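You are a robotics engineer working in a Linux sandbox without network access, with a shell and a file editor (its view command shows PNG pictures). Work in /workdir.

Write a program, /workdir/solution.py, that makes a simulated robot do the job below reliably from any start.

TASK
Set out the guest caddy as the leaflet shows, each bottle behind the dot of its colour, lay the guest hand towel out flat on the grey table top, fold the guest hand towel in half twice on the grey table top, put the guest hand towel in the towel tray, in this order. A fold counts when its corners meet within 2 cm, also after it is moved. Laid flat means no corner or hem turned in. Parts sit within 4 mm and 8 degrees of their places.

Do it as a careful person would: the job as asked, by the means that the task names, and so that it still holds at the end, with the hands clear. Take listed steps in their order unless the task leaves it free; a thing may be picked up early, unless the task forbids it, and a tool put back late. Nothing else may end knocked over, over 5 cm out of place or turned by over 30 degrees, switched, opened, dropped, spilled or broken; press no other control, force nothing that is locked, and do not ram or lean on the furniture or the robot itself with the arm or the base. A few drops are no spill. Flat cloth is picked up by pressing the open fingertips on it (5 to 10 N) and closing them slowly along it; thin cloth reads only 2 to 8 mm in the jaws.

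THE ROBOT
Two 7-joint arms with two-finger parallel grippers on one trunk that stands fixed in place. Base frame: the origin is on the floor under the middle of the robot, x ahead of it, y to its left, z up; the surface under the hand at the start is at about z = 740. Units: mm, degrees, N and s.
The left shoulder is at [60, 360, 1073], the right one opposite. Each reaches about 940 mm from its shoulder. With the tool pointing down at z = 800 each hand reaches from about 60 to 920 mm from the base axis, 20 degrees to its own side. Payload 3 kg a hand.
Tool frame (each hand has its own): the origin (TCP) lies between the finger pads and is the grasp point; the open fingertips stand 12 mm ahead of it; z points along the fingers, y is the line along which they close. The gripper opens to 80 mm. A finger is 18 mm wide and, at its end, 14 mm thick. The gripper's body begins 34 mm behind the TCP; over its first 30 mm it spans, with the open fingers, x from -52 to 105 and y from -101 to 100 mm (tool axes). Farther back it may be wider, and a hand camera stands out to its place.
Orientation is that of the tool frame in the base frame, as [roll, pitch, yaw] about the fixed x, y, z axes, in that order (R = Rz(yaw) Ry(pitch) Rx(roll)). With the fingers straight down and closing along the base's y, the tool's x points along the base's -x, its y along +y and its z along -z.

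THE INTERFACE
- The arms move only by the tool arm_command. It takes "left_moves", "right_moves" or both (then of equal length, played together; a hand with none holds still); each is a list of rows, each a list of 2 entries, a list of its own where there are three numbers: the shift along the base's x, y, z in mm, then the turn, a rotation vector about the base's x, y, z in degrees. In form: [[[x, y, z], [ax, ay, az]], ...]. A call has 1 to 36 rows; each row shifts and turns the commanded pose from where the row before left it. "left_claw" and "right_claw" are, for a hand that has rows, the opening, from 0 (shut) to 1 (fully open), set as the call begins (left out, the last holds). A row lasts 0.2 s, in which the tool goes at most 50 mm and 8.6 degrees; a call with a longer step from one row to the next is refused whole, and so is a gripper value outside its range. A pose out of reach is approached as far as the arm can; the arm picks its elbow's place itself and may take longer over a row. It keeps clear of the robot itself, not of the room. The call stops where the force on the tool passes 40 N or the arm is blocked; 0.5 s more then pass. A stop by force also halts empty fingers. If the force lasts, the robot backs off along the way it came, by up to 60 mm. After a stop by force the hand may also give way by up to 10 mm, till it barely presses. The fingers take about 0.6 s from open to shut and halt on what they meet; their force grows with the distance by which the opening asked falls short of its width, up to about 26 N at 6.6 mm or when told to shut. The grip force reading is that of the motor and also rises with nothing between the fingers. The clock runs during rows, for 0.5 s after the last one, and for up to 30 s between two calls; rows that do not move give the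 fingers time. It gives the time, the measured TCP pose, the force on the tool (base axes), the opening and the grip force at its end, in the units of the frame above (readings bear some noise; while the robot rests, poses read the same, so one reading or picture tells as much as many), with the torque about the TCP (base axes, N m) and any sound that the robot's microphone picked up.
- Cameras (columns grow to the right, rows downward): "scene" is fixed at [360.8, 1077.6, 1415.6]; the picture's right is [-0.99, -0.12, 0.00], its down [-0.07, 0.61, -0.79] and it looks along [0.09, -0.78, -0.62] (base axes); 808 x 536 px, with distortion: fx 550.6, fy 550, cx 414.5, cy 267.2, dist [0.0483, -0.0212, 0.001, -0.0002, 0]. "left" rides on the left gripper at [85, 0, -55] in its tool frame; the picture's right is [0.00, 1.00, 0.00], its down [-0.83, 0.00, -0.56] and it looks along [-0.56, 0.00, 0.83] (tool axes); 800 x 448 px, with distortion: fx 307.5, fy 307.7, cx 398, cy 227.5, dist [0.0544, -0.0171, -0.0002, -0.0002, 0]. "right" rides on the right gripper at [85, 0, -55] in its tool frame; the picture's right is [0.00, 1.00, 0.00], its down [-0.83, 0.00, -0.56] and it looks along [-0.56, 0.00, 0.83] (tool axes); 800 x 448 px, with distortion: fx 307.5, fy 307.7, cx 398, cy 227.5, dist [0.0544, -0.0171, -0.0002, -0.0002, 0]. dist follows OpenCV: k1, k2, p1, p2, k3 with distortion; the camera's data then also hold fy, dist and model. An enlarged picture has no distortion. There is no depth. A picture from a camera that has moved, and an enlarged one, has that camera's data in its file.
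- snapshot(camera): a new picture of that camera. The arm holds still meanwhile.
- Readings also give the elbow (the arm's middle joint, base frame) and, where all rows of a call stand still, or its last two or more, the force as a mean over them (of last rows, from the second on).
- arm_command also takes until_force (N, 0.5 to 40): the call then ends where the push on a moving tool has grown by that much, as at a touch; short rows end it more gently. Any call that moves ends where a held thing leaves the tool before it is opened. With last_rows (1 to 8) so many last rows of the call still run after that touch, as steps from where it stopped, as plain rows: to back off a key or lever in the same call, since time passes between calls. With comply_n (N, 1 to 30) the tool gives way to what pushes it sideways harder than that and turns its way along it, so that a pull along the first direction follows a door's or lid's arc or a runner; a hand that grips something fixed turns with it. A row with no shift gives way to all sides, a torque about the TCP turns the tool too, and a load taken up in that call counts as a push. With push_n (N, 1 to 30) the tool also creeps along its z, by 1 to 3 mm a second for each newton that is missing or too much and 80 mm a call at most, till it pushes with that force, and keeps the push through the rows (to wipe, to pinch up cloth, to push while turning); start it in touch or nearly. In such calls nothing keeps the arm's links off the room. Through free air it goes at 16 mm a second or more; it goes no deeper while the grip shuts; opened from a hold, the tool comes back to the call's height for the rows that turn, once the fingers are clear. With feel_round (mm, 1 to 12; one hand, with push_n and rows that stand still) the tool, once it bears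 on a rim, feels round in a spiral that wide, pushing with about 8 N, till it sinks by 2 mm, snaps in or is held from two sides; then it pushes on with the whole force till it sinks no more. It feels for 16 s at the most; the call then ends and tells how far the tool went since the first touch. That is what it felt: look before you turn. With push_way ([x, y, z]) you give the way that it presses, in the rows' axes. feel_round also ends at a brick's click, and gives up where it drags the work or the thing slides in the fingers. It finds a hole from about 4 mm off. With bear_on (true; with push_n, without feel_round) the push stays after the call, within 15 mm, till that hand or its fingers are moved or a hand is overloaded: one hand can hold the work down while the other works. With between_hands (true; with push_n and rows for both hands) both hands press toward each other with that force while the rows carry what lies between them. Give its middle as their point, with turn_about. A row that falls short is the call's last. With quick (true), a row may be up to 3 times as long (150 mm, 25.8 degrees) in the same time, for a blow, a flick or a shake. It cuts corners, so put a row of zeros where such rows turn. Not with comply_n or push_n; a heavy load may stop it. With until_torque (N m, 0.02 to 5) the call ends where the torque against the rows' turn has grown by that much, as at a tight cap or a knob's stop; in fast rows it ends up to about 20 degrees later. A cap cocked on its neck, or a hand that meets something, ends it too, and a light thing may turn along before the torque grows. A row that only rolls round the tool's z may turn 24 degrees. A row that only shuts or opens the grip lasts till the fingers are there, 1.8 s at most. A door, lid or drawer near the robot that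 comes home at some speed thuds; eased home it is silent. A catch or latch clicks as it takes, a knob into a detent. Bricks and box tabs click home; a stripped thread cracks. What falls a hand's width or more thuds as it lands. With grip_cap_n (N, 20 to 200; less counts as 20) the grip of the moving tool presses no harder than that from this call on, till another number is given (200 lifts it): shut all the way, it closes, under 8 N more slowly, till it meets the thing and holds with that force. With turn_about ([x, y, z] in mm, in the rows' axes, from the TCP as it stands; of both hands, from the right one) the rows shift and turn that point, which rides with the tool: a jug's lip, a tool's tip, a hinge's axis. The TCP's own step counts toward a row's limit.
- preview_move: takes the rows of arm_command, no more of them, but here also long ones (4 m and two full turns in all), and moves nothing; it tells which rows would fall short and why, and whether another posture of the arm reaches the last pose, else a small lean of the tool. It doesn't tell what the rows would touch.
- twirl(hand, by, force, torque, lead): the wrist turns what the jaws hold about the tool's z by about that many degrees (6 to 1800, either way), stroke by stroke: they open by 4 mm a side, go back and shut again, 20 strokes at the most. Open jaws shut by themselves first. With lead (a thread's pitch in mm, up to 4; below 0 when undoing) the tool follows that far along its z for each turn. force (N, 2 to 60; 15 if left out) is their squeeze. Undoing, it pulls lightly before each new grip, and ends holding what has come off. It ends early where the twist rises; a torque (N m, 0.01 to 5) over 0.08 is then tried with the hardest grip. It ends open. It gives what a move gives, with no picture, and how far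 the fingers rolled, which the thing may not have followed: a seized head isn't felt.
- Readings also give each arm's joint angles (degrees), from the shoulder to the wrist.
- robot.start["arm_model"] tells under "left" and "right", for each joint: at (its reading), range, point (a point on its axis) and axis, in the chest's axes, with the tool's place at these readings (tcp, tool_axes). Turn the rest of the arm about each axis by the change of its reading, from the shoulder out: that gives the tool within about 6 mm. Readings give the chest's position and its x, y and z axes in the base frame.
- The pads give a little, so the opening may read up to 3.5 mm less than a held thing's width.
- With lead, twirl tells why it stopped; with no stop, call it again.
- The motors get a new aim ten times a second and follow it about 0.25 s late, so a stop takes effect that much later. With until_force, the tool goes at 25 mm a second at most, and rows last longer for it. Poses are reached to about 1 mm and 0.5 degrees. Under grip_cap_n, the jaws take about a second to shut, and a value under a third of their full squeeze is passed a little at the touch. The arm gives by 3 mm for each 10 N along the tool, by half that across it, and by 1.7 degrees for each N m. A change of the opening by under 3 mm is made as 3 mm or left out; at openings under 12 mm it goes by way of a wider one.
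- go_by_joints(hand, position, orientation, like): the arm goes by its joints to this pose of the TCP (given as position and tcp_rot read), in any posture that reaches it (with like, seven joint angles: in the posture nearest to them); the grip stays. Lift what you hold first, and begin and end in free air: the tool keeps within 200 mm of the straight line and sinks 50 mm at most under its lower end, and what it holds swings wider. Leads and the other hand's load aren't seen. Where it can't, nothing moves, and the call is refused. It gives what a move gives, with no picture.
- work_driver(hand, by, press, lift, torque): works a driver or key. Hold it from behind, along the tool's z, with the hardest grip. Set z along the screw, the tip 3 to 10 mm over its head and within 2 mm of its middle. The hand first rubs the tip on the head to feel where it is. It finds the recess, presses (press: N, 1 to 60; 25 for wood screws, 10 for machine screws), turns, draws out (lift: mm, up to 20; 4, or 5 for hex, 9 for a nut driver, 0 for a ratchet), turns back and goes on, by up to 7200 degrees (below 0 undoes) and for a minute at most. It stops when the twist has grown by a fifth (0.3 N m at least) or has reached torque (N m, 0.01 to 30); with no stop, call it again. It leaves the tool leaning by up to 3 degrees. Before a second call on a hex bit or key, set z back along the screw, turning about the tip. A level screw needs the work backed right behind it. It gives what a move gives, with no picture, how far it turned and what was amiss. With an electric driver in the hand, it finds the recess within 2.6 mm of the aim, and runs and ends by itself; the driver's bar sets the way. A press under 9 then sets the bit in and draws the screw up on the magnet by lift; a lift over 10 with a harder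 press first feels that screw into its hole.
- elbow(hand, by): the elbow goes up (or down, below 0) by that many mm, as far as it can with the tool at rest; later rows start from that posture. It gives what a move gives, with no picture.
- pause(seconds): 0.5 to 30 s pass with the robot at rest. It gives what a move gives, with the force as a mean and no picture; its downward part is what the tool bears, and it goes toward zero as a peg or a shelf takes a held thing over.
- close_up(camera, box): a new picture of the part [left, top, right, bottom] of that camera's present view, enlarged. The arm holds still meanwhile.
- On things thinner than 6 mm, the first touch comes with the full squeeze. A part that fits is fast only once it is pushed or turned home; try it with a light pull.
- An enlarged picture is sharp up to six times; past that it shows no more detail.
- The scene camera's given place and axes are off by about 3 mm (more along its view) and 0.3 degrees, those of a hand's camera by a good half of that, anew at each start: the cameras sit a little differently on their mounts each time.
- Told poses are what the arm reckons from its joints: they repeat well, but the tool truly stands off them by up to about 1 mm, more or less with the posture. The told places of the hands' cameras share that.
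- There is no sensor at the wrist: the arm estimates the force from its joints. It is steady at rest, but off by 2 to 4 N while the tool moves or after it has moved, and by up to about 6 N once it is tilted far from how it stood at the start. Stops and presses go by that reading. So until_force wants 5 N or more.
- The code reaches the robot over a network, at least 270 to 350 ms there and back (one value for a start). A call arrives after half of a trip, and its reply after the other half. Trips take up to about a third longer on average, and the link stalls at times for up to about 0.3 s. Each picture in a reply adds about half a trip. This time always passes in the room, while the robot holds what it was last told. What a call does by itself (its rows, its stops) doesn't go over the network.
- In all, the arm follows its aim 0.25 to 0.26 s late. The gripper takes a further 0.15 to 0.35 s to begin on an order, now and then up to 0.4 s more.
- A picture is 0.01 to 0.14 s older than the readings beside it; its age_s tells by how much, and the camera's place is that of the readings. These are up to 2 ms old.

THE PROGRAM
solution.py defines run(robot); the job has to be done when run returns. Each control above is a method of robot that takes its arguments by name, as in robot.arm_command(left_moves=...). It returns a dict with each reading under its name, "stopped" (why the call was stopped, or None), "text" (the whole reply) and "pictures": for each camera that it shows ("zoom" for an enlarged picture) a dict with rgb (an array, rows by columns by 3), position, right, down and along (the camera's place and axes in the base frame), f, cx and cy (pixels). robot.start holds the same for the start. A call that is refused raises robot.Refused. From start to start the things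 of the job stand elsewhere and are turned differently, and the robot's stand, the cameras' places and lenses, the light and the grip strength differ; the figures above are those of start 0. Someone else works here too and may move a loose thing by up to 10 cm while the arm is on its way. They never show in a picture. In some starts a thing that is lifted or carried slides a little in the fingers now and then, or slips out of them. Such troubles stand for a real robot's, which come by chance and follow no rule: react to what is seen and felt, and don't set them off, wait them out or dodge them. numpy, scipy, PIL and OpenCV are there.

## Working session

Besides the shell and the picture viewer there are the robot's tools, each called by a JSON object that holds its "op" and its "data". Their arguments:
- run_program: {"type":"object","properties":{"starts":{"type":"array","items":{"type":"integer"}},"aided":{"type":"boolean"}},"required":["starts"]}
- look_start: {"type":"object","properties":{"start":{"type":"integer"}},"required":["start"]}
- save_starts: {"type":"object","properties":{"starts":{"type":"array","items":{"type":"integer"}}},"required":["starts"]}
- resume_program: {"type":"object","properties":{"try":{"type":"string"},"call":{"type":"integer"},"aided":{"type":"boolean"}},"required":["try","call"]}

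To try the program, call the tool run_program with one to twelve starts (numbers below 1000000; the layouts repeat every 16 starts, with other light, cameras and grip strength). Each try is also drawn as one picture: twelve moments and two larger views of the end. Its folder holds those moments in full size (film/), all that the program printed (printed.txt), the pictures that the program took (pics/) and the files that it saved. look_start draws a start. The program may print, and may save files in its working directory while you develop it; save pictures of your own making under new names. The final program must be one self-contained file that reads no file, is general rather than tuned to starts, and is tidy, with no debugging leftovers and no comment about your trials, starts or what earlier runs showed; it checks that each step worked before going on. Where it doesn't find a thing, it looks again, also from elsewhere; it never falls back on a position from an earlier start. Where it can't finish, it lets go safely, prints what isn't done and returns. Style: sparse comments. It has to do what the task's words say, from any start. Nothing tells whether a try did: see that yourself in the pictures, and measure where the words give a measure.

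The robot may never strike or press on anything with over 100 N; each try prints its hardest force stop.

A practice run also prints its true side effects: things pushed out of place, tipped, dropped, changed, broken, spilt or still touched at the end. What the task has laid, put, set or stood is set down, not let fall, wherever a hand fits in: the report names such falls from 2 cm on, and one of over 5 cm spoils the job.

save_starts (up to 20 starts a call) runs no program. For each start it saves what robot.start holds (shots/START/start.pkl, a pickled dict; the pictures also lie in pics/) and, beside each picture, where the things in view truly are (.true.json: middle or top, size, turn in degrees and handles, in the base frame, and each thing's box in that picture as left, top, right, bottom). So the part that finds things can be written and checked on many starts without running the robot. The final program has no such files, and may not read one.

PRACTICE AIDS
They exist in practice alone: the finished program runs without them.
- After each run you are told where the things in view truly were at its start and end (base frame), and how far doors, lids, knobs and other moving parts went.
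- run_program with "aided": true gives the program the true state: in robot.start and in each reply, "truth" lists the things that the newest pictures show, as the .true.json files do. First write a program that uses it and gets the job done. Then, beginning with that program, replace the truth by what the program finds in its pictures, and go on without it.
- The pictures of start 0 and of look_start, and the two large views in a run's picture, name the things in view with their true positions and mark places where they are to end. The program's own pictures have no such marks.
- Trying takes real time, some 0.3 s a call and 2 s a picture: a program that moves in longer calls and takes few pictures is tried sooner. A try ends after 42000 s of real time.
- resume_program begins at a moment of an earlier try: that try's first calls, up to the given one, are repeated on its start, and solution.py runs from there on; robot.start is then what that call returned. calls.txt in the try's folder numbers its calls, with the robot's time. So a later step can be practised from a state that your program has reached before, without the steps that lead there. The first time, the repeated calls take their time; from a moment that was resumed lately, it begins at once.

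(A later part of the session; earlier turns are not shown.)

```bash
cd /workdir; tl(){ sed -n '/choose_site/,$p' runs/041_start$1/log.txt | grep -v "STOP.*force on the tool\|see_brush\|draw_taut\|scatter\|PREVIEW\|would fall" | cut -c1-175; }; for s in 193 202 203 207; do echo "== $s"; tl $s | sed -n '/ERR1 1/,$p'; done; grep -l "roll" dev/[wx]*.py; grep -n -i "tilt\|roll\|lean" dev/[wx][0-9].py dev/g*.py | cut -c1-170 | head -30
```

```text
== 193
273 506.9 ERR1 1 [-2, 12, 5] [8, 21, 17]
276 517.5 look a0.51 [209, 304, 206, 302] [[614, -131, 743], [610, 163, 743], [608, 175, 748], [622, -110, 760]] 0.52 761.0
290 545.1 pinch -> True  L2/2 d56 gap[6.9, 14.8] [([7.8, 1.3], 1), ([10.5, 4.7], 2)] pitch[6, 24] at[[604, -108], [428, -110]] 
296  sight 25 [[-4, 1], [-2, 0]] jaw [[[9, 0, 11], [13, -8, -21]], []] [6.6, 14.8]
303 571.3 look a0.25 [204, 157, 206, 145] [[605, 166, 770], [607, 169, 743], [605, 181, 747], [612, 184, 751]] 0.28 772.0
305  gauge l 4 ([-8, -15], [4, 3]) truth low..top [[-4, -13, 3], [-5, -1, 7], [2, 1, 11], [-6, -16, 30]]
305 574.4 INSP table [12, 18] [[-2, 12, 7], [5, 15, 11], [-2, -3, 30]] 19 [204, 157, 206, 145] low [5, 21] [4, -4]
314 593.9 pinch -> True  L4/1 d44 gap[3.4] [([17.5, 18.5], 1)] pitch[0] at[[585, 146]] 
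319 607.3 look a0.25 [204, 157, 208, 145] [[616, 170, 771], [616, 174, 743], [613, 186, 747], [620, 187, 751]] 0.28 771.0
321  gauge l 4 ([-4, -16], [4, 3]) truth low..top [[-3, -12, 3], [-5, 0, 7], [2, 0, 11], [-4, -16, 31]]
321 610.5 INSP table [8, 19] [[-3, 12, 7], [4, 13, 11], [0, -4, 31]] 17 [204, 157, 208, 145]
321 610.5 ERR2 True 19.2 [[-3, 12, 7], [4, 13, 11], [0, -4, 31]] 17
323 613.4 look a0.25 [203, 156, 208, 146] [[616, 170, 771], [616, 174, 743], [613, 186, 747], [620, 187, 751]] 0.28 771.0
327 620.1 look a0.25 [204, 156, 208, 145] [[616, 170, 771], [616, 174, 743], [613, 186, 747], [620, 187, 751]] 0.28 771.0
336 637.6 pinch -> True  L4/4 d66 gap[18.3] [([14.9, 1.5], 3)] pitch[0] at[[593, 130]] 
342 654.0 transfer -> True   
344 657.9 look a0.26 [214, 153, 205, 151] [[816, 395, 765], [813, 404, 749], [803, 418, 754], [817, 414, 754]] 0.27 779.0
346  gauge l 4 ([0, -18], [3, 1]) truth low..top [[-4, -10, 9], [-15, 2, 14], [-1, 0, 14], [0, -19, 25]]
346 663.4 INSP tray [3, 19] [[-12, 12, 14], [2, 11, 14], [5, -8, 25]] 26 [214, 153, 205, 151]
346 663.4 TRAY True 18.6 [[-12, 12, 14], [2, 11, 14], [5, -8, 25]] 26
351 679.0 look_over -> None [0.59, 0.58, 0.65, 0.66, 0.73]  
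351 679.0 set_out -> []   
351 679.0 DONE {'caddy': [], 'towel': []}
== 202
393 778.5 ERR1 1 [-1, 11, 5] [6, 19, 14]
396 789.4 look a0.51 [208, 307, 206, 301] [[619, -137, 743], [613, 157, 743], [612, 168, 748], [625, -118, 757]] 0.52 760.0
410 818.7 pinch -> True  L2/2 d56 gap[7.6, 13.8] [([8.1, 2.1], 5), ([11.2, 5.3], 4)] pitch[6, 24] at[[606, -115], [435, -113]] 
416  sight 25 [[-3, -1], [-3, 1]] jaw [[[10, 1, 13], [11, 0, -21]], []] [7.1, 12.7]
423 845.3 look a0.25 [205, 160, 206, 145] [[607, 156, 771], [615, 155, 743], [614, 167, 747], [613, 172, 756]] 0.27 773.0
425  gauge l 4 ([-5, -16], [4, 1]) truth low..top [[4, -17, 3], [4, -5, 7], [3, 0, 16], [-4, -16, 31]]
425 849.0 INSP table [9, 17] [[-1, 12, 7], [-2, 17, 16], [-8, 1, 31]] 17 [205, 160, 206, 145] low [-1, 20] [0, -1]
434 866.3 pinch -> True  L4/1 d44 gap[3.2] [([17.3, 18.1], 2)] pitch[0] at[[586, 136]] 
439 874.9 look a0.25 [205, 158, 207, 145] [[619, 157, 772], [623, 158, 743], [621, 170, 748], [620, 174, 756]] 0.27 774.0
441  gauge l 4 ([-5, -17], [1, 1]) truth low..top [[2, -15, 3], [0, -3, 8], [0, 1, 16], [-2, -16, 32]]
441 877.6 INSP table [6, 18] [[-2, 12, 8], [-3, 16, 16], [-4, -1, 32]] 17 [205, 158, 207, 145]
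441 877.6 ERR2 True 18.3 [[-2, 12, 8], [-3, 16, 16], [-4, -1, 32]] 17
443 881.1 look a0.25 [204, 158, 207, 145] [[619, 157, 772], [623, 158, 743], [621, 170, 748], [620, 174, 756]] 0.27 774.0
447 887.6 look a0.25 [204, 158, 207, 145] [[619, 157, 772], [623, 158, 743], [621, 170, 748], [620, 174, 756]] 0.27 774.0
456 905.6 pinch -> True  L4/4 d66 gap[18.4] [([15.6, 2.1], 5)] pitch[0] at[[593, 118]] 
462 921.6 transfer -> True   
464 924.8 look a0.26 [216, 151, 208, 149] [[801, 455, 766], [785, 462, 749], [790, 471, 754], [792, 471, 759]] 0.27 783.0
466  gauge l 4 ([-3, -18], [0, 0]) truth low..top [[-15, -7, 9], [-7, 0, 14], [-5, -1, 19], [-1, -19, 26]]
466 931.1 INSP tray [3, 18] [[8, 6, 14], [10, 6, 19], [12, -13, 26]] 19 [216, 151, 208, 149]
466 931.1 TRAY True 17.1 [[8, 6, 14], [10, 6, 19], [12, -13, 26]] 19
475 952.1 look_over -> None [0.56, 0.65, 0.69, 0.64, 0.68]  
475 952.1 set_out -> []   
475 952.1 DONE {'caddy': [], 'towel': []}
== 203
263 497.1 ERR1 1 [-7, 18, 11] [26, 26, 7]
266 507.8 look a0.52 [207, 298, 215, 302] [[566, -198, 743], [553, 95, 743], [579, 69, 750], [559, -216, 754]] 0.53 759.0
277 532.3 pinch -> True  L2/2 d56 gap[6.8, 13.0] [([10.6, 4.7], 3), ([8.2, 2.2], 5)] pitch[24, 6] at[[371, 69], [548, 70]] 
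283  sight 25 [[0, 3], [-3, 0]] jaw [[], [[-6, -4, 16], [22, 4, -22]]] [6.8, 13.0]
290 559.3 look a0.26 [214, 155, 205, 148] [[565, -201, 743], [544, -226, 760], [573, -221, 747], [559, -219, 743]] 0.27 784.0
292  gauge r 4 ([-28, -2], [5, -3]) truth low..top [[-6, -26, 3], [-11, -8, 3], [3, -6, 7], [-26, 0, 20]]
292 561.9 INSP table [33, -1] [[-6, 18, 3], [8, 20, 7], [-21, 25, 20]] 33 [214, 155, 205, 148] low [17, 14] [-7, -8]
301 577.7 pinch -> True  L4/1 d44 gap[6.2] [([17.6, 18.8], 3)] pitch[0] at[[523, -204]] 
306 586.6 look a0.26 [214, 155, 206, 148] [[567, -197, 743], [572, -210, 757], [576, -217, 747], [561, -215, 743]] 0.27 774.0
308  gauge r 4 ([-2, -6], [4, 2]) truth low..top [[-6, -21, 3], [-12, -3, 3], [3, -1, 7], [-1, -8, 17]]
308 589.6 INSP table [6, 8] [[-6, 18, 3], [9, 20, 7], [5, 13, 17]] 22 [214, 155, 206, 148]
308 589.6 ERR2 True 16.9 [[-6, 18, 3], [9, 20, 7], [5, 13, 17]] 22
310 593.4 look a0.26 [214, 154, 205, 148] [[567, -197, 743], [572, -210, 757], [576, -217, 747], [561, -215, 743]] 0.27 774.0
317 613.0 look a0.26 [215, 154, 205, 148] [[567, -197, 743], [572, -210, 757], [576, -217, 747], [561, -215, 743]] 0.27 774.0
327 639.0 pinch -> True  L4/4 d66 gap[17.8] [([16.2, 2.9], 5)] pitch[6] at[[544, -162]] 
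333 656.7 transfer -> True   
335 661.4 look a0.26 [210, 157, 209, 151] [[655, 220, 749], [654, 207, 763], [650, 200, 751], [635, 205, 749]] 0.27 779.0
337  gauge l 4 ([-2, -11], [-1, -1]) truth low..top [[-6, -23, 9], [-18, -1, 9], [-2, -3, 11], [-1, -11, 23]]
337 665.4 INSP tray [1, 10] [[-13, 22, 9], [3, 20, 11], [4, 12, 23]] 25 [210, 157, 209, 151]
337 665.4 TRAY True 8.6 [[-13, 22, 9], [3, 20, 11], [4, 12, 23]] 25
343 680.4 look_over -> None [0.54, 0.56, 0.6, 0.62, 0.69]  
343 680.4 set_out -> []   
343 680.4 DONE {'caddy': [], 'towel': []}
== 207
384 811.7 ERR1 1 [-2, 7, 9] [7, 19, 11]
387 821.2 look a0.50 [207, 304, 208, 303] [[552, -107, 747], [550, 187, 743], [548, 194, 752], [559, -88, 758]] 0.52 761.0
398 845.0 pinch -> True  L2/2 d56 gap[6.9, 9.0] [([8.2, 2.1], 4), ([10.5, 4.8], 3)] pitch[6, 24] at[[542, -84], [370, -85]] 
404  sight 25 [[-6, -1], [-3, 0]] jaw [[[8, 2, 3], [7, 2, -21]], []] [6.8, 8.7]
411 875.2 look a0.25 [204, 160, 205, 144] [[534, 183, 764], [547, 187, 743], [547, 193, 748], [539, 203, 753]] 0.28 772.0
413  gauge l 4 ([-9, -20], [7, 2]) truth low..top [[7, -16, 3], [8, -10, 8], [0, 1, 13], [-6, -19, 24]]
413 878.1 INSP table [16, 22] [[0, 6, 8], [-8, 16, 13], [-13, -4, 24]] 21 [204, 160, 205, 144] low [-1, 17] [1, 0]
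422 897.2 pinch -> True  L4/1 d44 gap[3.2] [([17.0, 18.0], 1)] pitch[0] at[[511, 162]] 
427 910.7 look a0.25 [205, 156, 205, 145] [[549, 190, 764], [555, 186, 743], [554, 193, 748], [547, 202, 752]] 0.27 770.0
429  gauge l 4 ([-2, -11], [6, 3]) truth low..top [[7, -15, 3], [6, -8, 8], [-1, 2, 12], [1, -10, 24]]
429 913.7 INSP table [8, 14] [[-1, 7, 8], [-8, 16, 12], [-6, 4, 24]] 18 [205, 156, 205, 145]
429 913.7 ERR2 True 15.2 [[-1, 7, 8], [-8, 16, 12], [-6, 4, 24]] 18
431 916.9 look a0.25 [205, 157, 205, 145] [[549, 190, 764], [555, 186, 743], [554, 193, 748], [547, 202, 752]] 0.27 770.0
435 924.3 look a0.25 [205, 157, 205, 146] [[549, 190, 764], [555, 186, 743], [554, 193, 748], [547, 202, 752]] 0.27 770.0
444 942.8 pinch -> True  L4/4 d66 gap[17.3] [([15.8, 2.7], 5)] pitch[0] at[[522, 145]] 
450 959.0 transfer -> True   
452 962.2 look a0.26 [205, 158, 206, 150] [[697, 531, 767], [705, 531, 749], [695, 540, 755], [691, 543, 760]] 0.27 783.0
454  gauge l 4 ([0, -14], [8, 1]) truth low..top [[8, -16, 9], [1, -4, 15], [-2, 0, 20], [0, -13, 27]]
454 965.8 INSP tray [8, 15] [[-6, 12, 15], [-8, 16, 20], [-7, 3, 27]] 18 [205, 158, 206, 150]
454 965.8 TRAY True 16.0 [[-6, 12, 15], [-8, 16, 20], [-7, 3, 27]] 18
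458 976.7 look_over -> None [0.56, 0.59, 0.67, 0.59, 0.73]  
466 1004.2 plan toothbrush -> [None False]   
466 1004.2 put_in toothbrush -> False   
466 1004.2 set_out -> [toothbrush] [0.6, 0.77, 0.39, 0.34, 0.39]  cpu28
466 1004.2 DONE {'caddy': ['toothbrush'], 'towel': []}
dev/w0.py
dev/w1.py
dev/w2.py
dev/w4.py
dev/w5.py
dev/x0.py
dev/x2.py
dev/x4.py
dev/x4t.py
dev/w0.py:43:    q=o.quad(a); return q is not None and I(norm(q-np.roll(q,1,0),axis=1))
dev/w1.py:25:        o=T.look(); twlog('laid'); q=o.quad(); log('   area',round(o.area,3),q is not None and norm(q-np.roll(q,1,0),axis=1))
dev/w1.py:33:    T.wipe=rnd.choice([0,25]); SINGLE=SINGLE._replace(roll=rnd.choice([0,2,4])); log('wipe',T.wipe,SINGLE)
dev/w1.py:39:    twlog('fold1'); C=tw()[:,:2]; q=o.quad(); log('ERR1',C[2]-C[1],C[3]-C[0],q is not None and norm(q-np.roll(q,1,0),axis=1))
dev/w1.py:44:    twlog('fold2'); C=tw()[:,:2]; q=o.quad(); log('ERR2',(C-C[0]).tolist(),q is not None and norm(q-np.roll(q,1,0),axis=1))
dev/w2.py:12:    MODE[:]=v[3:]; return base._replace(depth=v[0],gap=v[1],roll=v[2])
dev/w4.py:9:    if norm(q[i]-q[i-1])<norm(q[i]-q[(i+1)%4]): T.sideways=1; return np.roll(q,1-i,0)
dev/w4.py:10:    T.sideways=-1; return np.roll(q,-i,0)
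dev/w5.py:9:    if norm(q[i]-q[i-1])<norm(q[i]-q[(i+1)%4]): T.sideways=1; return np.roll(q,1-i,0)
dev/w5.py:10:    T.sideways=-1; return np.roll(q,-i,0)
dev/w8.py:38:    return t and f"true{(carry(np.linalg.inv(F),t['centre'])[:2]-(36.6,-98)).round()} z{t['foot_top_z'][0]} tilt{t['tilt']} yaw{I(wrap(t['yaw']-c['yaw']))} c
dev/x0.py:10:                cost=strain(h,pose)+strain(h,moved(pose,P['shift']+70*side,150))+strain(h,moved(pose,P['shift']+25*side,20))+0.3*abs(pitch)+0.4*max(0,P.get('
dev/x0.py:32:    def at(back,z,roll=0,shift=P['shift']):
dev/x0.py:35:            R=turn(*(-roll*left_of(side)))@axes(p); q=pose_of(h,rigid(R,vec(tips_of(p)[:2]+shift+back*side,TABLE+z)-FINGERTIP*R[:,2])); q[3]=wrap(q[3],p[3]);
dev/x0.py:37:    r=P['roll']
dev/x0.py:46:RP=dict(a=30,b=22,z=6.0,gap=50,steps=(.72,.44,0),open=36,wipe=36,off=0,shift=vec(0,0),roll=0,low=20)
dev/x2.py:2:ROLL=dict(roll=36,low=44,wipe=0,open=50)
dev/x2.py:3:V2={0:None,1:None,2:None,15:None,3:dict(push=10),6:dict(push=10,**ROLL),7:dict(gap=36,z=4.5),9:dict(gap=36,z=4.5,**ROLL),10:dict(gap=64,z=4.5),11:dict(gap=64,
dev/x4.py:3:def fold2(T,o,roll):
dev/x4.py:7:    def rolled(s,corners,back,z,roll):
dev/x4.py:9:        poses={h:on_hem(h,corners[h]+pinch.from_side*along[h]-back*onward,along[h],onward,z,s.pitches[h],-roll*(h==far)) for h in HANDS}
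dev/x4.py:10:        up=next((u for u in range(0,70,3) if all(crowding(moved(poses[far],d*onward,u-4),54,blocks)<math.inf for d in(0,26))),70)*(roll>0)
dev/x4.py:16:        ps=[rolled(s,s.targets,b,TABLE+z,r) for b,z in((95,95),(49,30))]
dev/x4.py:18:    stroke,roll=next(((s,r) for r in (roll,roll-10,roll-20,0) for s in strokes if fits(s,r)),(None,0))
dev/x4.py:23:    def arc(along,up,roll=0):
dev/x4.py:24:        poses=rolled(stroke,{h:c-(4,5*T.sideways) for h,c in respaced(targets,span-2).items()},WIDTH/2-along*flap,low+up*flap,roll)
dev/x4.py:25:        return poses if roll or up<.3 else eased(poses,onward)
dev/x4.py:28:    if not T.carry(arc(.55,.66,roll),arc(.82,.25,roll),arc(.95,.06,roll),arc(1,0,roll),arc(1,0,roll),step=18): log('lost'); return T.put_down()
dev/x4.py:29:    T.bench.eyes.look(farof(stroke)); log('   roll',roll,'far',farof(stroke),farof(stroke)==lead,I(tips_of(A.pose(farof(stroke)))[2]-740),'held',*state(T))
dev/g2.py:6:        v,rgb,T=picat('031',s,n); t=T.get('guest toothbrush'); print(s,n,t and (t['centre'],t['yaw'],t['tilt'],t['foot_top_z']),T['guest caddy']['centre'] if 
```

```bash
cd /workdir; grep -h -c "" /dev/null; for f in runs/0[234]*_start*/log.txt; do awk -v f=$f '/ERR2|INSP table/{a=$0} /L4\/4/{g=$0} /INSP tray|TRAY/{ if(a!=""){print substr(f,6,12) " | " a " | " g " | " $0; a=""}}' $f; done | sed -E 's/[0-9]+ [0-9.]+ (ERR2|INSP|TRAY|pinch)/\1/g; s/pinch -> True  L4\/4//' | cut -c1-290
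```

```text
0
029_start106 | ERR2 [[0, 0, 3], [-4, 3, 9], [9, 9, 14], [0, -10, 28]] 21 [208, 156, 211, 145] |  d66 gap[18.0] [([15.7, 2.1], 3)] pitch[0] at[[644, 136]]  | TRAY [[0, 0, 9], [-5, 4, 15], [7, 5, 19], [7, -20, 25]] 27 [214, 153, 212, 146] [-1, -6] -4
029_start110 | ERR2 [[0, 0, 3], [3, 9, 8], [12, 12, 14], [-9, -3, 29]] 26 [205, 155, 212, 145] |  d66 gap[17.4] [([15.5, 2.3], 6)] pitch[0] at[[548, 326]]  | TRAY [[0, 0, 9], [3, 5, 14], [8, 10, 20], [-10, -9, 33]] 25 [207, 155, 209, 147] [0, -4] -3
029_start97/ | ERR2 [[0, 0, 3], [2, 6, 8], [4, 16, 13], [2, -6, 27]] 22 [206, 160, 205, 147] |  d66 gap[17.7] [([15.3, 2.2], 7)] pitch[0] at[[595, 190]]  | TRAY [[0, 0, 9], [2, 5, 14], [7, 10, 18], [5, -13, 30]] 23 [207, 156, 204, 149] [2, -16] -1
029_start97/ | ERR2 [[0, 0, 3], [-1, 5, 8], [3, 17, 11], [-1, -6, 34]] 24 [210, 160, 207, 147] |  d66 gap[18.4] [([15.4, 2.3], 5)] pitch[0] at[[631, 170]]  | TRAY [[0, 0, 9], [4, 2, 14], [8, 15, 17], [8, -4, 28]] 19 [212, 158, 205, 150] [3, -11] -3
029_start98/ | ERR2 [[0, 0, 3], [-2, 9, 8], [-1, 21, 16], [0, 1, 32]] 21 [209, 164, 208, 147] |  d66 gap[17.5] [([15.0, 1.7], 9)] pitch[0] at[[549, 197]]  | TRAY [[0, 0, 9], [2, 4, 14], [-5, 19, 22], [-17, 6, 29]] 20 [208, 157, 197, 152] [-2, -10] -3
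029_start98/ | ERR2 [[0, 0, 3], [3, 4, 8], [3, 16, 14], [-4, -7, 31]] 24 [207, 157, 205, 149] |  d66 gap[19.2] [([15.1, 1.6], 6)] pitch[0] at[[548, 149]]  | TRAY [[0, 0, 9], [4, 12, 14], [9, 16, 19], [7, -5, 33]] 21 [207, 157, 208, 153] [1, -9] -5
029_start99/ | ERR2 [[0, 0, 3], [-11, 3, 9], [-3, 9, 14], [2, -9, 27]] 19 [210, 154, 212, 148] |  d66 gap[16.8] [([15.2, 2.3], 8)] pitch[0] at[[575, 288]]  | TRAY [[0, 0, 9], [9, 3, 13], [26, 1, 10], [31, -18, 19]] 36 [214, 146, 200, 155] [0, -13] 3
030_start112 | ERR2 True 18.2 [[-1, 11, 9], [8, 17, 14], [7, -1, 28]] 19 redone 0 |  d66 gap[18.7] [([15.1, 1.7], 4)] pitch[0] at[[573, 383]]  | INSP tray [4, 19] [[-2, 7, 15], [15, 6, 16], [14, -14, 25]] 26 [211, 153, 210, 151] tug 0.7
030_start114 | ERR2 True 18.1 [[-2, 9, 7], [-3, 6, 13], [3, -10, 32]] 20 redone 0 |  d66 gap[16.2] [([15.1, 2.0], 8)] pitch[0] at[[563, 195]]  | INSP tray [2, 22] [[2, 7, 14], [2, 14, 21], [2, -8, 26]] 22 [207, 160, 209, 151] tug 1.1
030_start115 | ERR2 True 14.6 [[-2, 8, 8], [1, 21, 13], [-1, 9, 28]] 21 redone 0 |  d66 gap[17.7] [([15.6, 2.1], 7)] pitch[0] at[[584, 286]]  | INSP tray [2, 16] [[5, 4, 14], [10, 15, 20], [8, 0, 27]] 18 [213, 158, 207, 151] tug 0.7
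030_start118 | ERR2 True 17.9 [[-4, 9, 8], [1, 23, 11], [-4, 8, 28]] 23 redone 0 |  d66 gap[18.2] [([15.5, 2.1], 5)] pitch[0] at[[602, 120]]  | INSP tray [1, 18] [[3, 10, 15], [8, 18, 20], [4, 3, 27]] 20 [208, 158, 209, 150] tug 0.7
030_start119 | ERR2 True 15.8 [[-10, 6, 9], [0, 13, 22], [6, -1, 18]] 17 redone 1 |  d66 gap[19.5] [([15.6, 2.3], 7)] pitch[0] at[[544, 234]]  | INSP tray [2, 11] [[3, 1, 14], [14, 4, 17], [19, -7, 22]] 20 [214, 151, 201, 152] tug 0.7
030_start121 | ERR2 True 17.0 [[3, 11, 8], [8, 25, 14], [8, 8, 30]] 26 redone 0 |  d66 gap[20.0] [([15.3, 2.2], 7)] pitch[0] at[[538, 158]]  | INSP tray [3, 17] [[-4, 9, 13], [10, 18, 15], [9, 0, 26]] 20 [209, 158, 206, 151] tug 1.1
030_start122 | ERR2 True 16.0 [[2, 11, 7], [6, 12, 14], [8, -2, 21]] 14 redone 0 |  d66 gap[17.7] [([15.4, 2.4], 6)] pitch[0] at[[600, 162]]  | INSP tray [4, 21] [[-3, 10, 13], [13, 7, 19], [11, -13, 25]] 27 [213, 154, 212, 151] tug 0.7
030_start124 | ERR2 True 16.4 [[-2, 13, 9], [3, 21, 13], [-3, 6, 34]] 21 redone 0 |  d66 gap[18.1] [([15.2, 1.8], 4)] pitch[0] at[[598, 279]]  | INSP tray [2, 17] [[-5, 12, 13], [-2, 18, 18], [-2, 1, 29]] 18 [207, 161, 208, 153] tug 1.1
031_start128 | ERR2 True 16.7 [[-2, 13, 6], [-9, 27, 13], [-4, 12, 28]] 28 redone 0 |  d66 gap[17.1] [([15.7, 2.5], 8)] pitch[0] at[[533, 406]]  | INSP tray [8, 15] [[-2, 9, 12], [-6, 24, 18], [-8, 12, 29]] 25 [209, 160, 209, 152]
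031_start131 | ERR2 True 12.5 [[-7, 4, 7], [-12, 9, 11], [10, 7, 19]] 22 redone 0 |  d66 gap[18.0] [([15.0, 2.1], 6)] pitch[0] at[[570, 367]]  | INSP tray [-5, 21] [[4, 3, 15], [-2, 10, 19], [16, -13, 21]] 28 [213, 156, 207, 152]
034_start146 | ERR2 True 16.9 [[3, 2, 8], [-4, 18, 24], [6, 3, 20]] 18 redone 0 |  d66 gap[16.8] [([15.5, 1.9], 8)] pitch[0] at[[564, 184]]  | INSP tray [-2, 23] [[6, -6, 15], [-3, 14, 27], [9, -9, 22]] 26 [212, 161, 205, 151]
034_start155 | ERR2 True 19.5 [[1, 5, 8], [-8, 9, 15], [10, -11, 16]] 27 redone 0 |  d66 gap[15.8] [([15.3, 2.2], 7)] pitch[0] at[[561, 85]]  | INSP tray [2, 26] [[3, 1, 15], [-8, 9, 21], [11, -19, 19]] 34 [212, 156, 205, 149]
034_start159 |     LOW[0]=low; r=_sq(T,o,low); log(SPY.n,SPY.t,'TRAY' if T.in_tray(o.middle) else 'ERR2',r<20,round(r,1) if r<99 else None,*state(T),'redone',T.redone); return r |  |     LOW[0]=low; r=_sq(T,o,low); log(SPY.n,SPY.t,'TRAY' if T.in_tray(o.middle) else 'ERR2',r<20,round(r,1) i
037_start130 | ERR2 [[44, 9, 3], [40, 41, 24], [-33, 3, 42]] 82 |  d66 gap[18.0] [([16.5, 2.4], 8)] pitch[0] at[[539, 203]]  | INSP tray [74, 21] [[161, 121, 9], [158, 161, 18], [90, 140, 29]] 226 [205, 160, 199, 144]
037_start145 | ERR2 [[9, -3, 8], [19, 12, 14], [4, -17, 36]] 33 |  d66 gap[16.4] [([15.6, 2.4], 3)] pitch[0] at[[580, 160]]  | INSP tray [3, 39] [[6, 4, 14], [6, 18, 19], [3, -17, 38]] 35 [214, 164, 198, 154]
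037_start146 | ERR2 [[25, -6, 3], [21, 11, 12], [11, -25, 32]] 37 |  d66 gap[17.0] [([15.7, 2.5], 7)] pitch[0] at[[487, 195]]  | INSP tray [23, 38] [[35, -8, 9], [29, 4, 16], [12, -30, 36]] 39 [212, 159, 208, 148]
037_start147 | ERR2 [[0, 41, 3], [7, 74, 3], [14, 85, 8]] 86 |  d66 gap[11.7] [([14.7, 1.7], 5)] pitch[0] at[[580, 231]]  | INSP tray [3, 2] [[103, 33, 9], [114, 68, 9], [115, 75, 14]] 137 [224, 130, 200, 158]
037_start151 | ERR2 [[-8, 32, 3], [-11, 57, 3], [-1, 65, 6]] 65 |  d66 gap[16.1] [([15.1, 2.2], 8)] pitch[0] at[[482, 193]]  | INSP tray [2, 1] [[4, 32, 9], [8, 52, 9], [13, 61, 12]] 62 [217, 161, 206, 157]
037_start155 | ERR2 [[-15, 34, 4], [-15, 45, 9], [-4, 37, 16]] 47 |  d66 gap[14.9] [([15.1, 2.3], 7)] pitch[0] at[[505, 72]]  | INSP tray [2, 4] [[-2, 30, 11], [0, 37, 16], [14, 29, 20]] 37 [213, 158, 210, 156]
037_start156 | ERR2 [[-108, -64, 3], [-67, 24, 2], [-8, 78, 3]] 174 |  d66 gap[17.2] [([20.0, 5.5], 17)] pitch[0] at[[533, 258]]  | INSP tray [3, 1] [[-74, 20, 9], [-99, 103, 37], [0, 62, 9]] 143 [215, 143, 219, 163]
037_start158 | ERR2 [[-8, 33, 3], [-11, 56, 7], [-2, 56, 14]] 57 |  d66 gap[15.0] [([15.3, 2.2], 4)] pitch[0] at[[595, 329]]  | INSP tray [2, 1] [[-2, 28, 9], [4, 48, 12], [10, 48, 18]] 49 [213, 163, 207, 158]
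038_start146 | ERR2 [[-18, 51, 3], [-30, 44, 9], [-19, 48, 23]] 54 |  d66 gap[18.6] [([16.2, 3.5], 8)] pitch[0] at[[544, 2]]  | INSP tray [2, 4] [[-18, 51, 9], [-18, 50, 14], [-2, 44, 21]] 54 [213, 165, 206, 152]
038_start147 | ERR2 [[-3, 23, 3], [15, -46, 16], [20, -51, 23]] 77 |  d66 gap[14.8] [([15.4, 2.0], 5)] pitch[0] at[[567, 123]]  | INSP tray [-5, 69] [[7, 31, 9], [-11, -35, 21], [-4, -42, 31]] 74 [196, 160, 217, 159]
038_start150 | ERR2 [[-8, 20, 7], [-24, 23, 9], [-13, 21, 18]] 33 |  d66 gap[15.5] [([15.8, 2.9], 7)] pitch[0] at[[600, -28]]  | INSP tray [2, 10] [[5, 14, 16], [-2, 21, 17], [9, 10, 24]] 21 [210, 158, 210, 143]
038_start151 | ERR2 [[29, 21, 3], [29, 9, 10], [-1, 8, 19]] 36 |  d66 gap[20.0] [([15.5, 2.1], 5)] pitch[0] at[[577, 64]]  | INSP tray [32, 13] [[27, 23, 9], [33, 9, 15], [1, 8, 29]] 36 [215, 144, 227, 148]
038_start153 | ERR2 [[-18, 46, 3], [-28, 40, 10], [-16, 40, 23]] 49 |  d66 gap[18.1] [([16.6, 3.2], 9)] pitch[0] at[[543, -60]]  | INSP tray [2, 11] [[-16, 42, 9], [-19, 42, 15], [-3, 29, 21]] 46 [211, 164, 208, 154]
038_start154 | ERR2 [[-14, 21, 4], [-25, 15, 11], [-19, 18, 23]] 29 |  d66 gap[17.0] [([16.5, 3.6], 8)] pitch[0] at[[643, -24]]  | INSP tray [2, 9] [[-6, 16, 9], [-9, 10, 17], [1, 7, 21]] 17 [208, 148, 217, 155]
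038_start161 | ERR2 [[-15, 45, 3], [-25, 36, 11], [-15, 37, 18]] 47 |  d66 gap[14.1] [([16.2, 3.3], 7)] pitch[0] at[[620, -12]]  | INSP tray [2, 8] [[-20, 43, 9], [-21, 34, 15], [-8, 32, 19]] 48 [210, 162, 212, 147]
040_start161 | ERR2 False 21.3 [[-7, 13, 6], [5, 14, 7], [-14, 10, 29]] 19 redone 0 |  d66 gap[16.9] [([15.1, 1.8], 8)] pitch[0] at[[578, 187]]  | INSP tray [32, 8] [[-13, 15, 13], [5, 9, 11], [-27, 8, 34]] 31 [209, 150, 202, 152]
040_start178 | ERR2 True 19.4 [[-15, 14, 7], [-7, 3, 13], [-5, -2, 28]] 21 redone 0 |  d66 gap[18.5] [([15.3, 2.0], 6)] pitch[0] at[[547, 193]]  | INSP tray [6, 19] [[-1, 9, 15], [16, -5, 17], [10, -11, 29]] 23 [213, 153, 207, 151]
040_start179 | ERR2 True 17.6 [[-13, 7, 8], [0, 9, 14], [-3, -6, 28]] 16 redone 0 |  d66 gap[20.6] [([15.4, 2.4], 6)] pitch[0] at[[568, 307]]  | INSP tray [3, 19] [[2, 7, 14], [18, 2, 17], [15, -14, 26]] 25 [209, 154, 212, 153]
040_start182 | ERR2 False 27.1 [[-7, 13, 8], [1, 27, 12], [-26, 17, 22]] 31 redone 0 |  d66 gap[16.0] [([14.7, 1.6], 4)] pitch[0] at[[581, 155]]  | INSP tray [24, 4] [[-3, 13, 12], [10, 22, 12], [-14, 21, 23]] 25 [209, 155, 206, 150]
040_start183 | ERR2 False 27.7 [[-1, 6, 8], [1, 15, 19], [-18, -3, 30]] 26 redone 0 |  d66 gap[18.5] [([15.1, 2.0], 5)] pitch[0] at[[507, 237]]  | INSP tray [17, 22] [[0, 10, 14], [-1, 15, 25], [-18, -5, 35]] 26 [207, 156, 208, 144]
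040_start185 | ERR2 False 22.1 [[1, 6, 8], [0, 17, 17], [-3, -6, 33]] 23 redone 0 |  d66 gap[15.6] [([15.2, 2.1], 6)] pitch[0] at[[537, 140]]  | INSP tray [18, 16] [[1, 10, 13], [3, 21, 19], [-15, 8, 30]] 22 [208, 154, 203, 152]
040_start186 | ERR2 True 15.1 [[0, 6, 8], [-9, 12, 21], [-3, -3, 32]] 16 redone 0 |  d66 gap[15.5] [([15.7, 2.2], 7)] pitch[0] at[[603, 156]]  | INSP tray [2, 21] [[-1, -1, 15], [-6, 14, 21], [2, -8, 28]] 23 [213, 155, 207, 149]
040_start187 | ERR2 False 22.4 [[2, 3, 8], [0, 15, 12], [-4, -8, 31]] 23 redone 0 |  d66 gap[18.0] [([15.5, 2.1], 6)] pitch[0] at[[556, 87]]  | INSP tray [8, 20] [[3, -2, 14], [-4, 14, 14], [-5, -3, 28]] 17 [209, 152, 205, 145]
040_start188 | ERR2 False 26.1 [[0, 7, 8], [6, 13, 16], [-2, -11, 32]] 25 redone 0 |  d66 gap[17.4] [([15.4, 2.4], 6)] pitch[0] at[[585, 282]]  | INSP tray [2, 25] [[3, 3, 14], [19, 6, 13], [19, -20, 30]] 28 [207, 157, 213, 151]
040_start190 | ERR2 False 25.7 [[-2, 10, 9], [-5, 21, 15], [-20, 2, 30]] 24 redone 0 |  d66 gap[16.2] [([15.6, 1.9], 6)] pitch[0] at[[613, 344]]  | INSP tray [7, 22] [[2, 14, 15], [-4, 22, 20], [-6, 1, 32]] 22 [206, 162, 207, 152]
041_start193 | ERR2 True 19.2 [[-3, 12, 7], [4, 13, 11], [0, -4, 31]] 17 |  d66 gap[18.3] [([14.9, 1.5], 3)] pitch[0] at[[593, 130]]  | INSP tray [3, 19] [[-12, 12, 14], [2, 11, 14], [5, -8, 25]] 26 [214, 153, 205, 151]
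041_start202 | ERR2 True 18.3 [[-2, 12, 8], [-3, 16, 16], [-4, -1, 32]] 17 |  d66 gap[18.4] [([15.6, 2.1], 5)] pitch[0] at[[593, 118]]  | INSP tray [3, 18] [[8, 6, 14], [10, 6, 19], [12, -13, 26]] 19 [216, 151, 208, 149]
041_start203 | ERR2 True 16.9 [[-6, 18, 3], [9, 20, 7], [5, 13, 17]] 22 |  d66 gap[17.8] [([16.2, 2.9], 5)] pitch[6] at[[544, -162]]  | INSP tray [1, 10] [[-13, 22, 9], [3, 20, 11], [4, 12, 23]] 25 [210, 157, 209, 151]
041_start207 | ERR2 True 15.2 [[-1, 7, 8], [-8, 16, 12], [-6, 4, 24]] 18 |  d66 gap[17.3] [([15.8, 2.7], 5)] pitch[0] at[[522, 145]]  | INSP tray [8, 15] [[-6, 12, 15], [-8, 16, 20], [-7, 3, 27]] 18 [205, 158, 206, 150]
```

```bash
cd /workdir; tl(){ sed -n '/choose_site/,$p' runs/041_start$1/log.txt | grep -v "STOP.*force on the tool\|see_brush\|scatter\|would fall.*would meet" | cut -c1-165; }; for s in 194 206; do echo "== $s"; tl $s | sed -n '/ERR2/,$p'; done; echo == 196;  tl 196 | grep -v "hems\|taut"
```

```text
== 194
366 735.8 ERR2 False 21.7 [[1, 13, 7], [-4, 20, 18], [-5, -1, 23]] 21
368 738.8 look a0.28 [215, 169, 217, 154] [[548, 138, 763], [553, 139, 743], [554, 152, 747], [549, 159, 758]] 0.28 772.0
   hems --:7.9 --:8.2 --:8.2 3-:8.3
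370  gauge l 4 ([-7, -24], [-1, -2]) truth low..top [[-2, -23, 3], [-2, -10, 7], [-7, -4, 18], [-7, -25, 23]]
370 741.8 INSP table [6, 22] [[1, 13, 7], [-4, 20, 18], [-5, -1, 23]] 21 [215, 169, 217, 154]
379 759.5 pinch -> True  L4/1 d44 gap[5.4] [([17.5, 17.1], 3)] pitch[0] at[[527, 121]] 
383 777.5 shake_out -> None   
388 795.7 look a0.50 False [[392, -103, 771], [670, -66, 746], [684, 128, 743], [624, 51, 743]] 0.49 775.0
   hems -0:6.6 01:6.6 -0:6.7 --:7.3
397 816.9 pinch -> True  L1/1 d34 gap[4.4, 3.1] [([4.7, 2.1], 5), ([4.5, 2.2], 2)] pitch[0, 6] at[[564, 115], [402, -94]] 
   lay short
399 823.7 draw_taut 122.00 -> 138.19   
406 846.0 look a0.43 [207, 344, 138, 333] [[410, -155, 768], [549, -168, 743], [594, 158, 743], [386, 139, 745]] 0.44 805.0
   hems 3-:5.6 --:6.1 1-:6.5 3-:6.5
  STOP 413 863.6 stopped in row 3 (right hand): the held thing left the tool; the commanded pose is now the measured one
415 867.3 pinch -> True  L1/1 d34 gap[3.9, 6.8] [([7.9, 5.3], 18), ([7.7, 4.9], 14)] pitch[0, 0] at[[407, 132], [424, -162]] 
   lay short
417 877.7 draw_taut 122.00 -> 176.62   
417 877.7 crosswise_site -> [392.2  37.6]   
424 901.2 look a0.68 [280, 357, 151, 415] [[374, -121, 773], [490, -200, 743], [687, 167, 743], [403, 201, 748]] 0.69 774.0
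   hems 23:3.8 12:4.8 1-:5.8 -2:5.9
433 922.6 pinch -> True  L1/1 d34 gap[4.4, 9.4] [([5.4, 3.1], 3), ([6.9, 4.5], 8)] pitch[12, 0] at[[664, 160], [421, 190]] 
   lay short
435 930.6 draw_taut 113.12 -> 126.66   
442 952.3 look a0.56 [263, 330, 196, 296] [[575, -237, 752], [657, 44, 743], [422, 124, 752], [420, -166, 763]] 0.57 770.0
   hems 01:4.4 --:5.5 --:5.7 01:6.3
451 973.8 pinch -> True  L1/1 d34 gap[3.2, 4.6] [([6.9, 4.6], 4), ([7.3, 5.4], 2)] pitch[-24, 24] at[[570, -213], [639, 33]] 
   lay sure
453 980.1 draw_taut 119.90 -> 131.46   
458 998.1 GIVEUP time
463 1011.8 look_over -> None [0.55, 0.59, 0.59, 0.65, 0.71]  
463 1011.8 set_out -> []   
463 1011.8 DONE {'caddy': [], 'towel': ['its corners meeting within 2 cm']}
== 206
324 662.3 ERR2 False 20.8 [[-7, 14, 8], [-1, 21, 14], [-3, -1, 21]] 22
326 666.1 look a0.28 [217, 167, 218, 150] [[568, 364, 743], [565, 363, 761], [567, 385, 754], [561, 378, 748]] 0.28 780.0
   hems --:7.4 2-:7.6 --:8.1 --:8.1
328  gauge l 4 ([-8, -24], [-4, -2]) truth low..top [[-4, -24, 3], [-10, -10, 8], [-4, -3, 14], [-7, -25, 21]]
328 670.0 INSP table [4, 22] [[-7, 14, 8], [-1, 21, 14], [-3, -1, 21]] 22 [217, 167, 218, 150]
337 687.5 pinch -> True  L4/1 d44 gap[5.1] [([17.4, 17.2], 4)] pitch[0] at[[545, 344]] 
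341 704.6 shake_out -> None   
343 708.1 look a0.42 [402, 134, 415, 40] [[668, 173, 745], [405, 126, 766], [696, 279, 749], [758, 303, 743]] 0.42 781.0
   hems -3:7.1 --:7.5 --:9.0 10:9.1
353 734.5 pinch -> True  L1/1 d34 gap[4.2, 2.9] [([7.9, 5.5], 6), ([6.4, 3.9], 6)] pitch[12, 12] at[[577, 167], [735, 304]] 
   lay short
356 748.4 draw_taut 110.00 -> 187.75   
356 748.4 crosswise_site -> [388.4 283.1]   
364 780.2 look a0.79 [245, 419, 178, 419] [[393, 177, 749], [558, 11, 743], [607, 418, 743], [416, 462, 785]] 0.77 787.0
   hems 1-:5.6 -1:5.7 1-:5.7 --:6.0
  STOP 371 799.4 stopped in row 3 (left hand): the held thing left the tool; the commanded pose is now the measured one
373 802.3 pinch -> True  L1/1 d34 gap[4.2, 5.1] [([4.0, 1.4], 5), ([5.1, 2.7], 9)] pitch[0, 0] at[[550, 32], [627, 405]] 
   lay sure
375 813.4 draw_taut 122.00 -> 188.42   
375 813.4 crosswise_site -> [388.4 283.1]   
382 836.7 look a0.71 [221, 400, 231, 423] [[603, 102, 743], [424, 85, 779], [444, 471, 769], [600, 511, 745]] 0.68 788.0
   hems -3:6.1 --:6.2 3-:7.2 --:7.5
391 859.5 pinch -> True  L1/1 d34 gap[4.8, 6.5] [([7.2, 4.9], 6), ([5.6, 3.2], 8)] pitch[12, 0] at[[627, 113], [609, 355]] 
   lay short
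393 865.6 draw_taut 112.31 -> 120.37   
400 890.3 look a0.37 [161, 331, 119, 342] [[440, 109, 749], [475, 94, 743], [529, 355, 744], [494, 416, 753]] 0.36 798.0
   hems --:5.9 -2:6.5 --:7.5 --:8.2
407 909.2 pinch -> False  L1/1 d34 gap[None, None] [None, None] pitch[0, 6] at[[402, 356], [412, 108]] 
410 918.3 look a0.37 [159, 330, 118, 341] [[440, 109, 749], [475, 94, 743], [529, 355, 744], [494, 416, 753]] 0.36 797.0
   hems --:6.2 --:6.3 -2:6.4 --:7.9
417 939.0 pinch -> False  L1/1 d38 gap[None, None] [None, None] pitch[0, 6] at[[405, 355], [416, 107]] 
420 948.1 look a0.37 False [[444, 109, 749], [480, 94, 743], [529, 355, 744], [495, 417, 752]] 0.36 797.0
   hems --:6.5 -2:6.8 --:8.2 --:8.5
429 970.7 pinch -> True  L1/1 d42 gap[8.6, 11.6] [([7.9, 5.5], 15), ([6.2, 4.1], 9)] pitch[0, 6] at[[503, 104], [512, 345]] 
   lay short
432 977.6 draw_taut 111.92 -> 124.01   
436 993.4 GIVEUP time
442 1009.2 look_over -> None [0.55, 0.65, 0.71, 0.63, 0.67]  
442 1009.2 set_out -> []   
442 1009.2 DONE {'caddy': [], 'towel': ['its corners meeting within 2 cm']}
== 196
242 454.1 choose_site -> None  [423.9  30.8] [623.9  30.8] -1 edge 388 cpu5
244 464.0 look a0.26 False [[555, 30, 743], [614, -19, 743], [627, 66, 761], [484, 224, 759]] 0.27 795.0
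253 484.5 pinch -> True  L1/1 d34 gap[4.5, 3.8] [([6.9, 4.5], 6), ([8.2, 5.6], 17)] pitch[18, 0] at[[609, 0], [601, 191]] 
   lay short
264 515.5 look a0.46 [170, 299, 170, 345] [[600, -117, 743], [547, -82, 749], [465, 48, 743], [586, 164, 749]] 0.45 805.0
  STOP 271 533.4 stopped in row 3 (left hand): the held thing left the tool; the commanded pose is now the measured one
273 536.4 pinch -> True  L1/1 d34 gap[5.1, 4.5] [([5.5, 3.3], 6), ([7.7, 5.5], 12)] pitch[0, 6] at[[611, -98], [612, 137]] 
   lay sure
283 569.5 look a0.63 False [[426, -106, 761], [655, -107, 743], [697, 122, 754], [518, 265, 750]] 0.63 787.0
293 594.5 pinch -> True  L1/1 d34 gap[5.1, 4.6] [([8.3, 6.0], 5), ([4.8, 2.6], 4)] pitch[18, 0] at[[411, -93], [635, -95]] 
   lay sure
305 630.8 look a0.98 [409, 291, 416, 300] [[428, 181, 743], [427, -103, 743], [843, -110, 743], [830, 188, 747]] 0.99 753.0
316 651.2 pinch -> True  L1/1 d34 gap[4.8, 4.5] [([4.0, 1.6], 6), ([4.2, 1.8], 7)] pitch[0, 0] at[[436, 164], [439, -90]] 
322  sight 25 [[-1, 0], [1, 0]] jaw [[[18, -1, 13]], [[11, 1, 13]]] [4.8, 4.5]
327  gauge l 2 ([-33, -26], [4, -2]) truth low..top [[21, -28, 6], [-1, -3, 8]]
328  gauge r 2 ([-9, 16], [1, 16]) truth low..top [[0, -1, 3], [-7, 17, 10]]
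328 668.2 ERR1 0 [-6, 19, 7] [24, 24, -2]
331 678.1 look a0.52 [209, 301, 212, 305] [[628, 147, 746], [616, -142, 750], [622, -123, 743], [604, 171, 748]] 0.52 762.0
340 697.8 pinch -> True  L2/1 d48 gap[4.5, 4.2] [([8.4, 9.0], 4), ([9.2, 9.8], 2)] pitch[0, 6] at[[602, -115], [609, 131]] 
   lay sure
350 732.3 look a1.00 [413, 296, 413, 298] [[420, 173, 752], [418, -119, 743], [831, -123, 743], [830, 173, 749]] 0.99 752.0
361 756.4 pinch -> True  L1/1 d34 gap[3.4, 4.2] [([4.2, 1.3], 5), ([4.6, 2.3], 4)] pitch[0, 0] at[[430, 157], [430, -103]] 
367  sight 25 [[-1, -1], [1, 0]] jaw [[[15, 0, -3]], [[12, 2, 12]]] [2.9, 4.2]
372  gauge l 2 ([9, -37], [2, -1]) truth low..top [[1, -1, 9], [13, -26, 19]]
373  gauge r 2 ([-15, 20], [-2, 19]) truth low..top [[-3, 0, 3], [-14, 17, 18]]
373 774.4 ERR1 0 [-11, 17, 15] [12, 25, 10]
376 785.1 look a0.51 [205, 316, 197, 306] [[635, 130, 759], [610, -155, 758], [621, -138, 743], [623, 155, 749]] 0.51 772.0
385 804.8 pinch -> True  L2/1 d48 gap[4.2, 4.5] [([8.6, 9.4], 3), ([7.9, 8.3], 2)] pitch[0, 0] at[[600, -132], [616, 127]] 
   lay sure
396 837.4 look a0.98 [408, 290, 418, 298] [[381, 154, 743], [422, -132, 743], [835, -76, 743], [783, 218, 748]] 1.0 748.0
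407 858.5 pinch -> True  L1/1 d34 gap[3.2, 3.5] [([3.9, 1.5], 5), ([4.9, 2.7], 4)] pitch[0, 6] at[[395, 139], [431, -113]] 
413  sight 25 [[0, -1], [1, 0]] jaw [[[17, 0, -1]], [[11, 1, 11]]] [3.0, 3.5]
418  gauge l 2 ([-13, -25], [3, -3]) truth low..top [[2, -3, 9], [-12, -17, 20]]
419  gauge r 2 ([-9, 10], [-1, 10]) truth low..top [[-3, 2, 3], [-7, 7, 19]]
419 875.5 ERR1 1 [-4, 5, 16] [-14, 14, 11]
422 886.2 look a0.49 [204, 303, 185, 303] [[610, 148, 760], [625, -136, 759], [629, -131, 743], [624, 162, 749]] 0.5 774.0
433 908.5 pinch -> True  L2/2 d56 gap[6.1, 8.2] [([8.8, 3.0], 5), ([11.0, 5.2], 8)] pitch[12, 24] at[[613, 139], [454, 139]] 
439  sight 25 [[-7, 3], [-2, 0]] jaw [[[3, -4, -20], [7, -2, -4]], []] [5.8, 7.2]
446 932.8 look a0.24 [185, 162, 204, 151] [[608, -165, 749], [624, -136, 758], [627, -131, 743], [603, -45, 774]] 0.26 790.0
448  gauge r 4 ([3, -66], [6, 2]) truth low..top [[15, -32, 3], [-3, 2, 9], [12, -27, 18]]
448 935.9 INSP table [3, 68] [[-3, 5, 18], [-19, 34, 9], [-24, -86, 34]] 120 [185, 162, 204, 151] low [1, 31] [-9, -3]
448 935.9 ERR2 False 67.1 [[-3, 5, 18], [-19, 34, 9], [-24, -86, 34]] 120
450 938.9 look a0.26 [197, 170, 213, 156] [[608, -165, 749], [624, -136, 758], [627, -131, 743], [603, -45, 774]] 0.26 790.0
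452  gauge r 4 ([-60, -19], [-3, -2]) truth low..top [[6, -36, 3], [-12, -2, 9], [3, -31, 18]]
452 942.0 INSP table [57, 17] [[-3, 5, 18], [-19, 34, 9], [-24, -86, 34]] 120 [197, 170, 213, 156]
463 969.2 pinch -> True  L4/1 d44 gap[4.6] [([18.3, 17.9], 4)] pitch[0] at[[541, -127]] 
467 988.5 shake_out -> None   
467 988.5 GIVEUP time
472 1003.1 look_over -> None [0.55, 0.57, 0.6, 0.58, 0.68]  
472 1003.1 set_out -> []   
472 1003.1 DONE {'caddy': [], 'towel': ['its corners meeting within 2 cm']}
```

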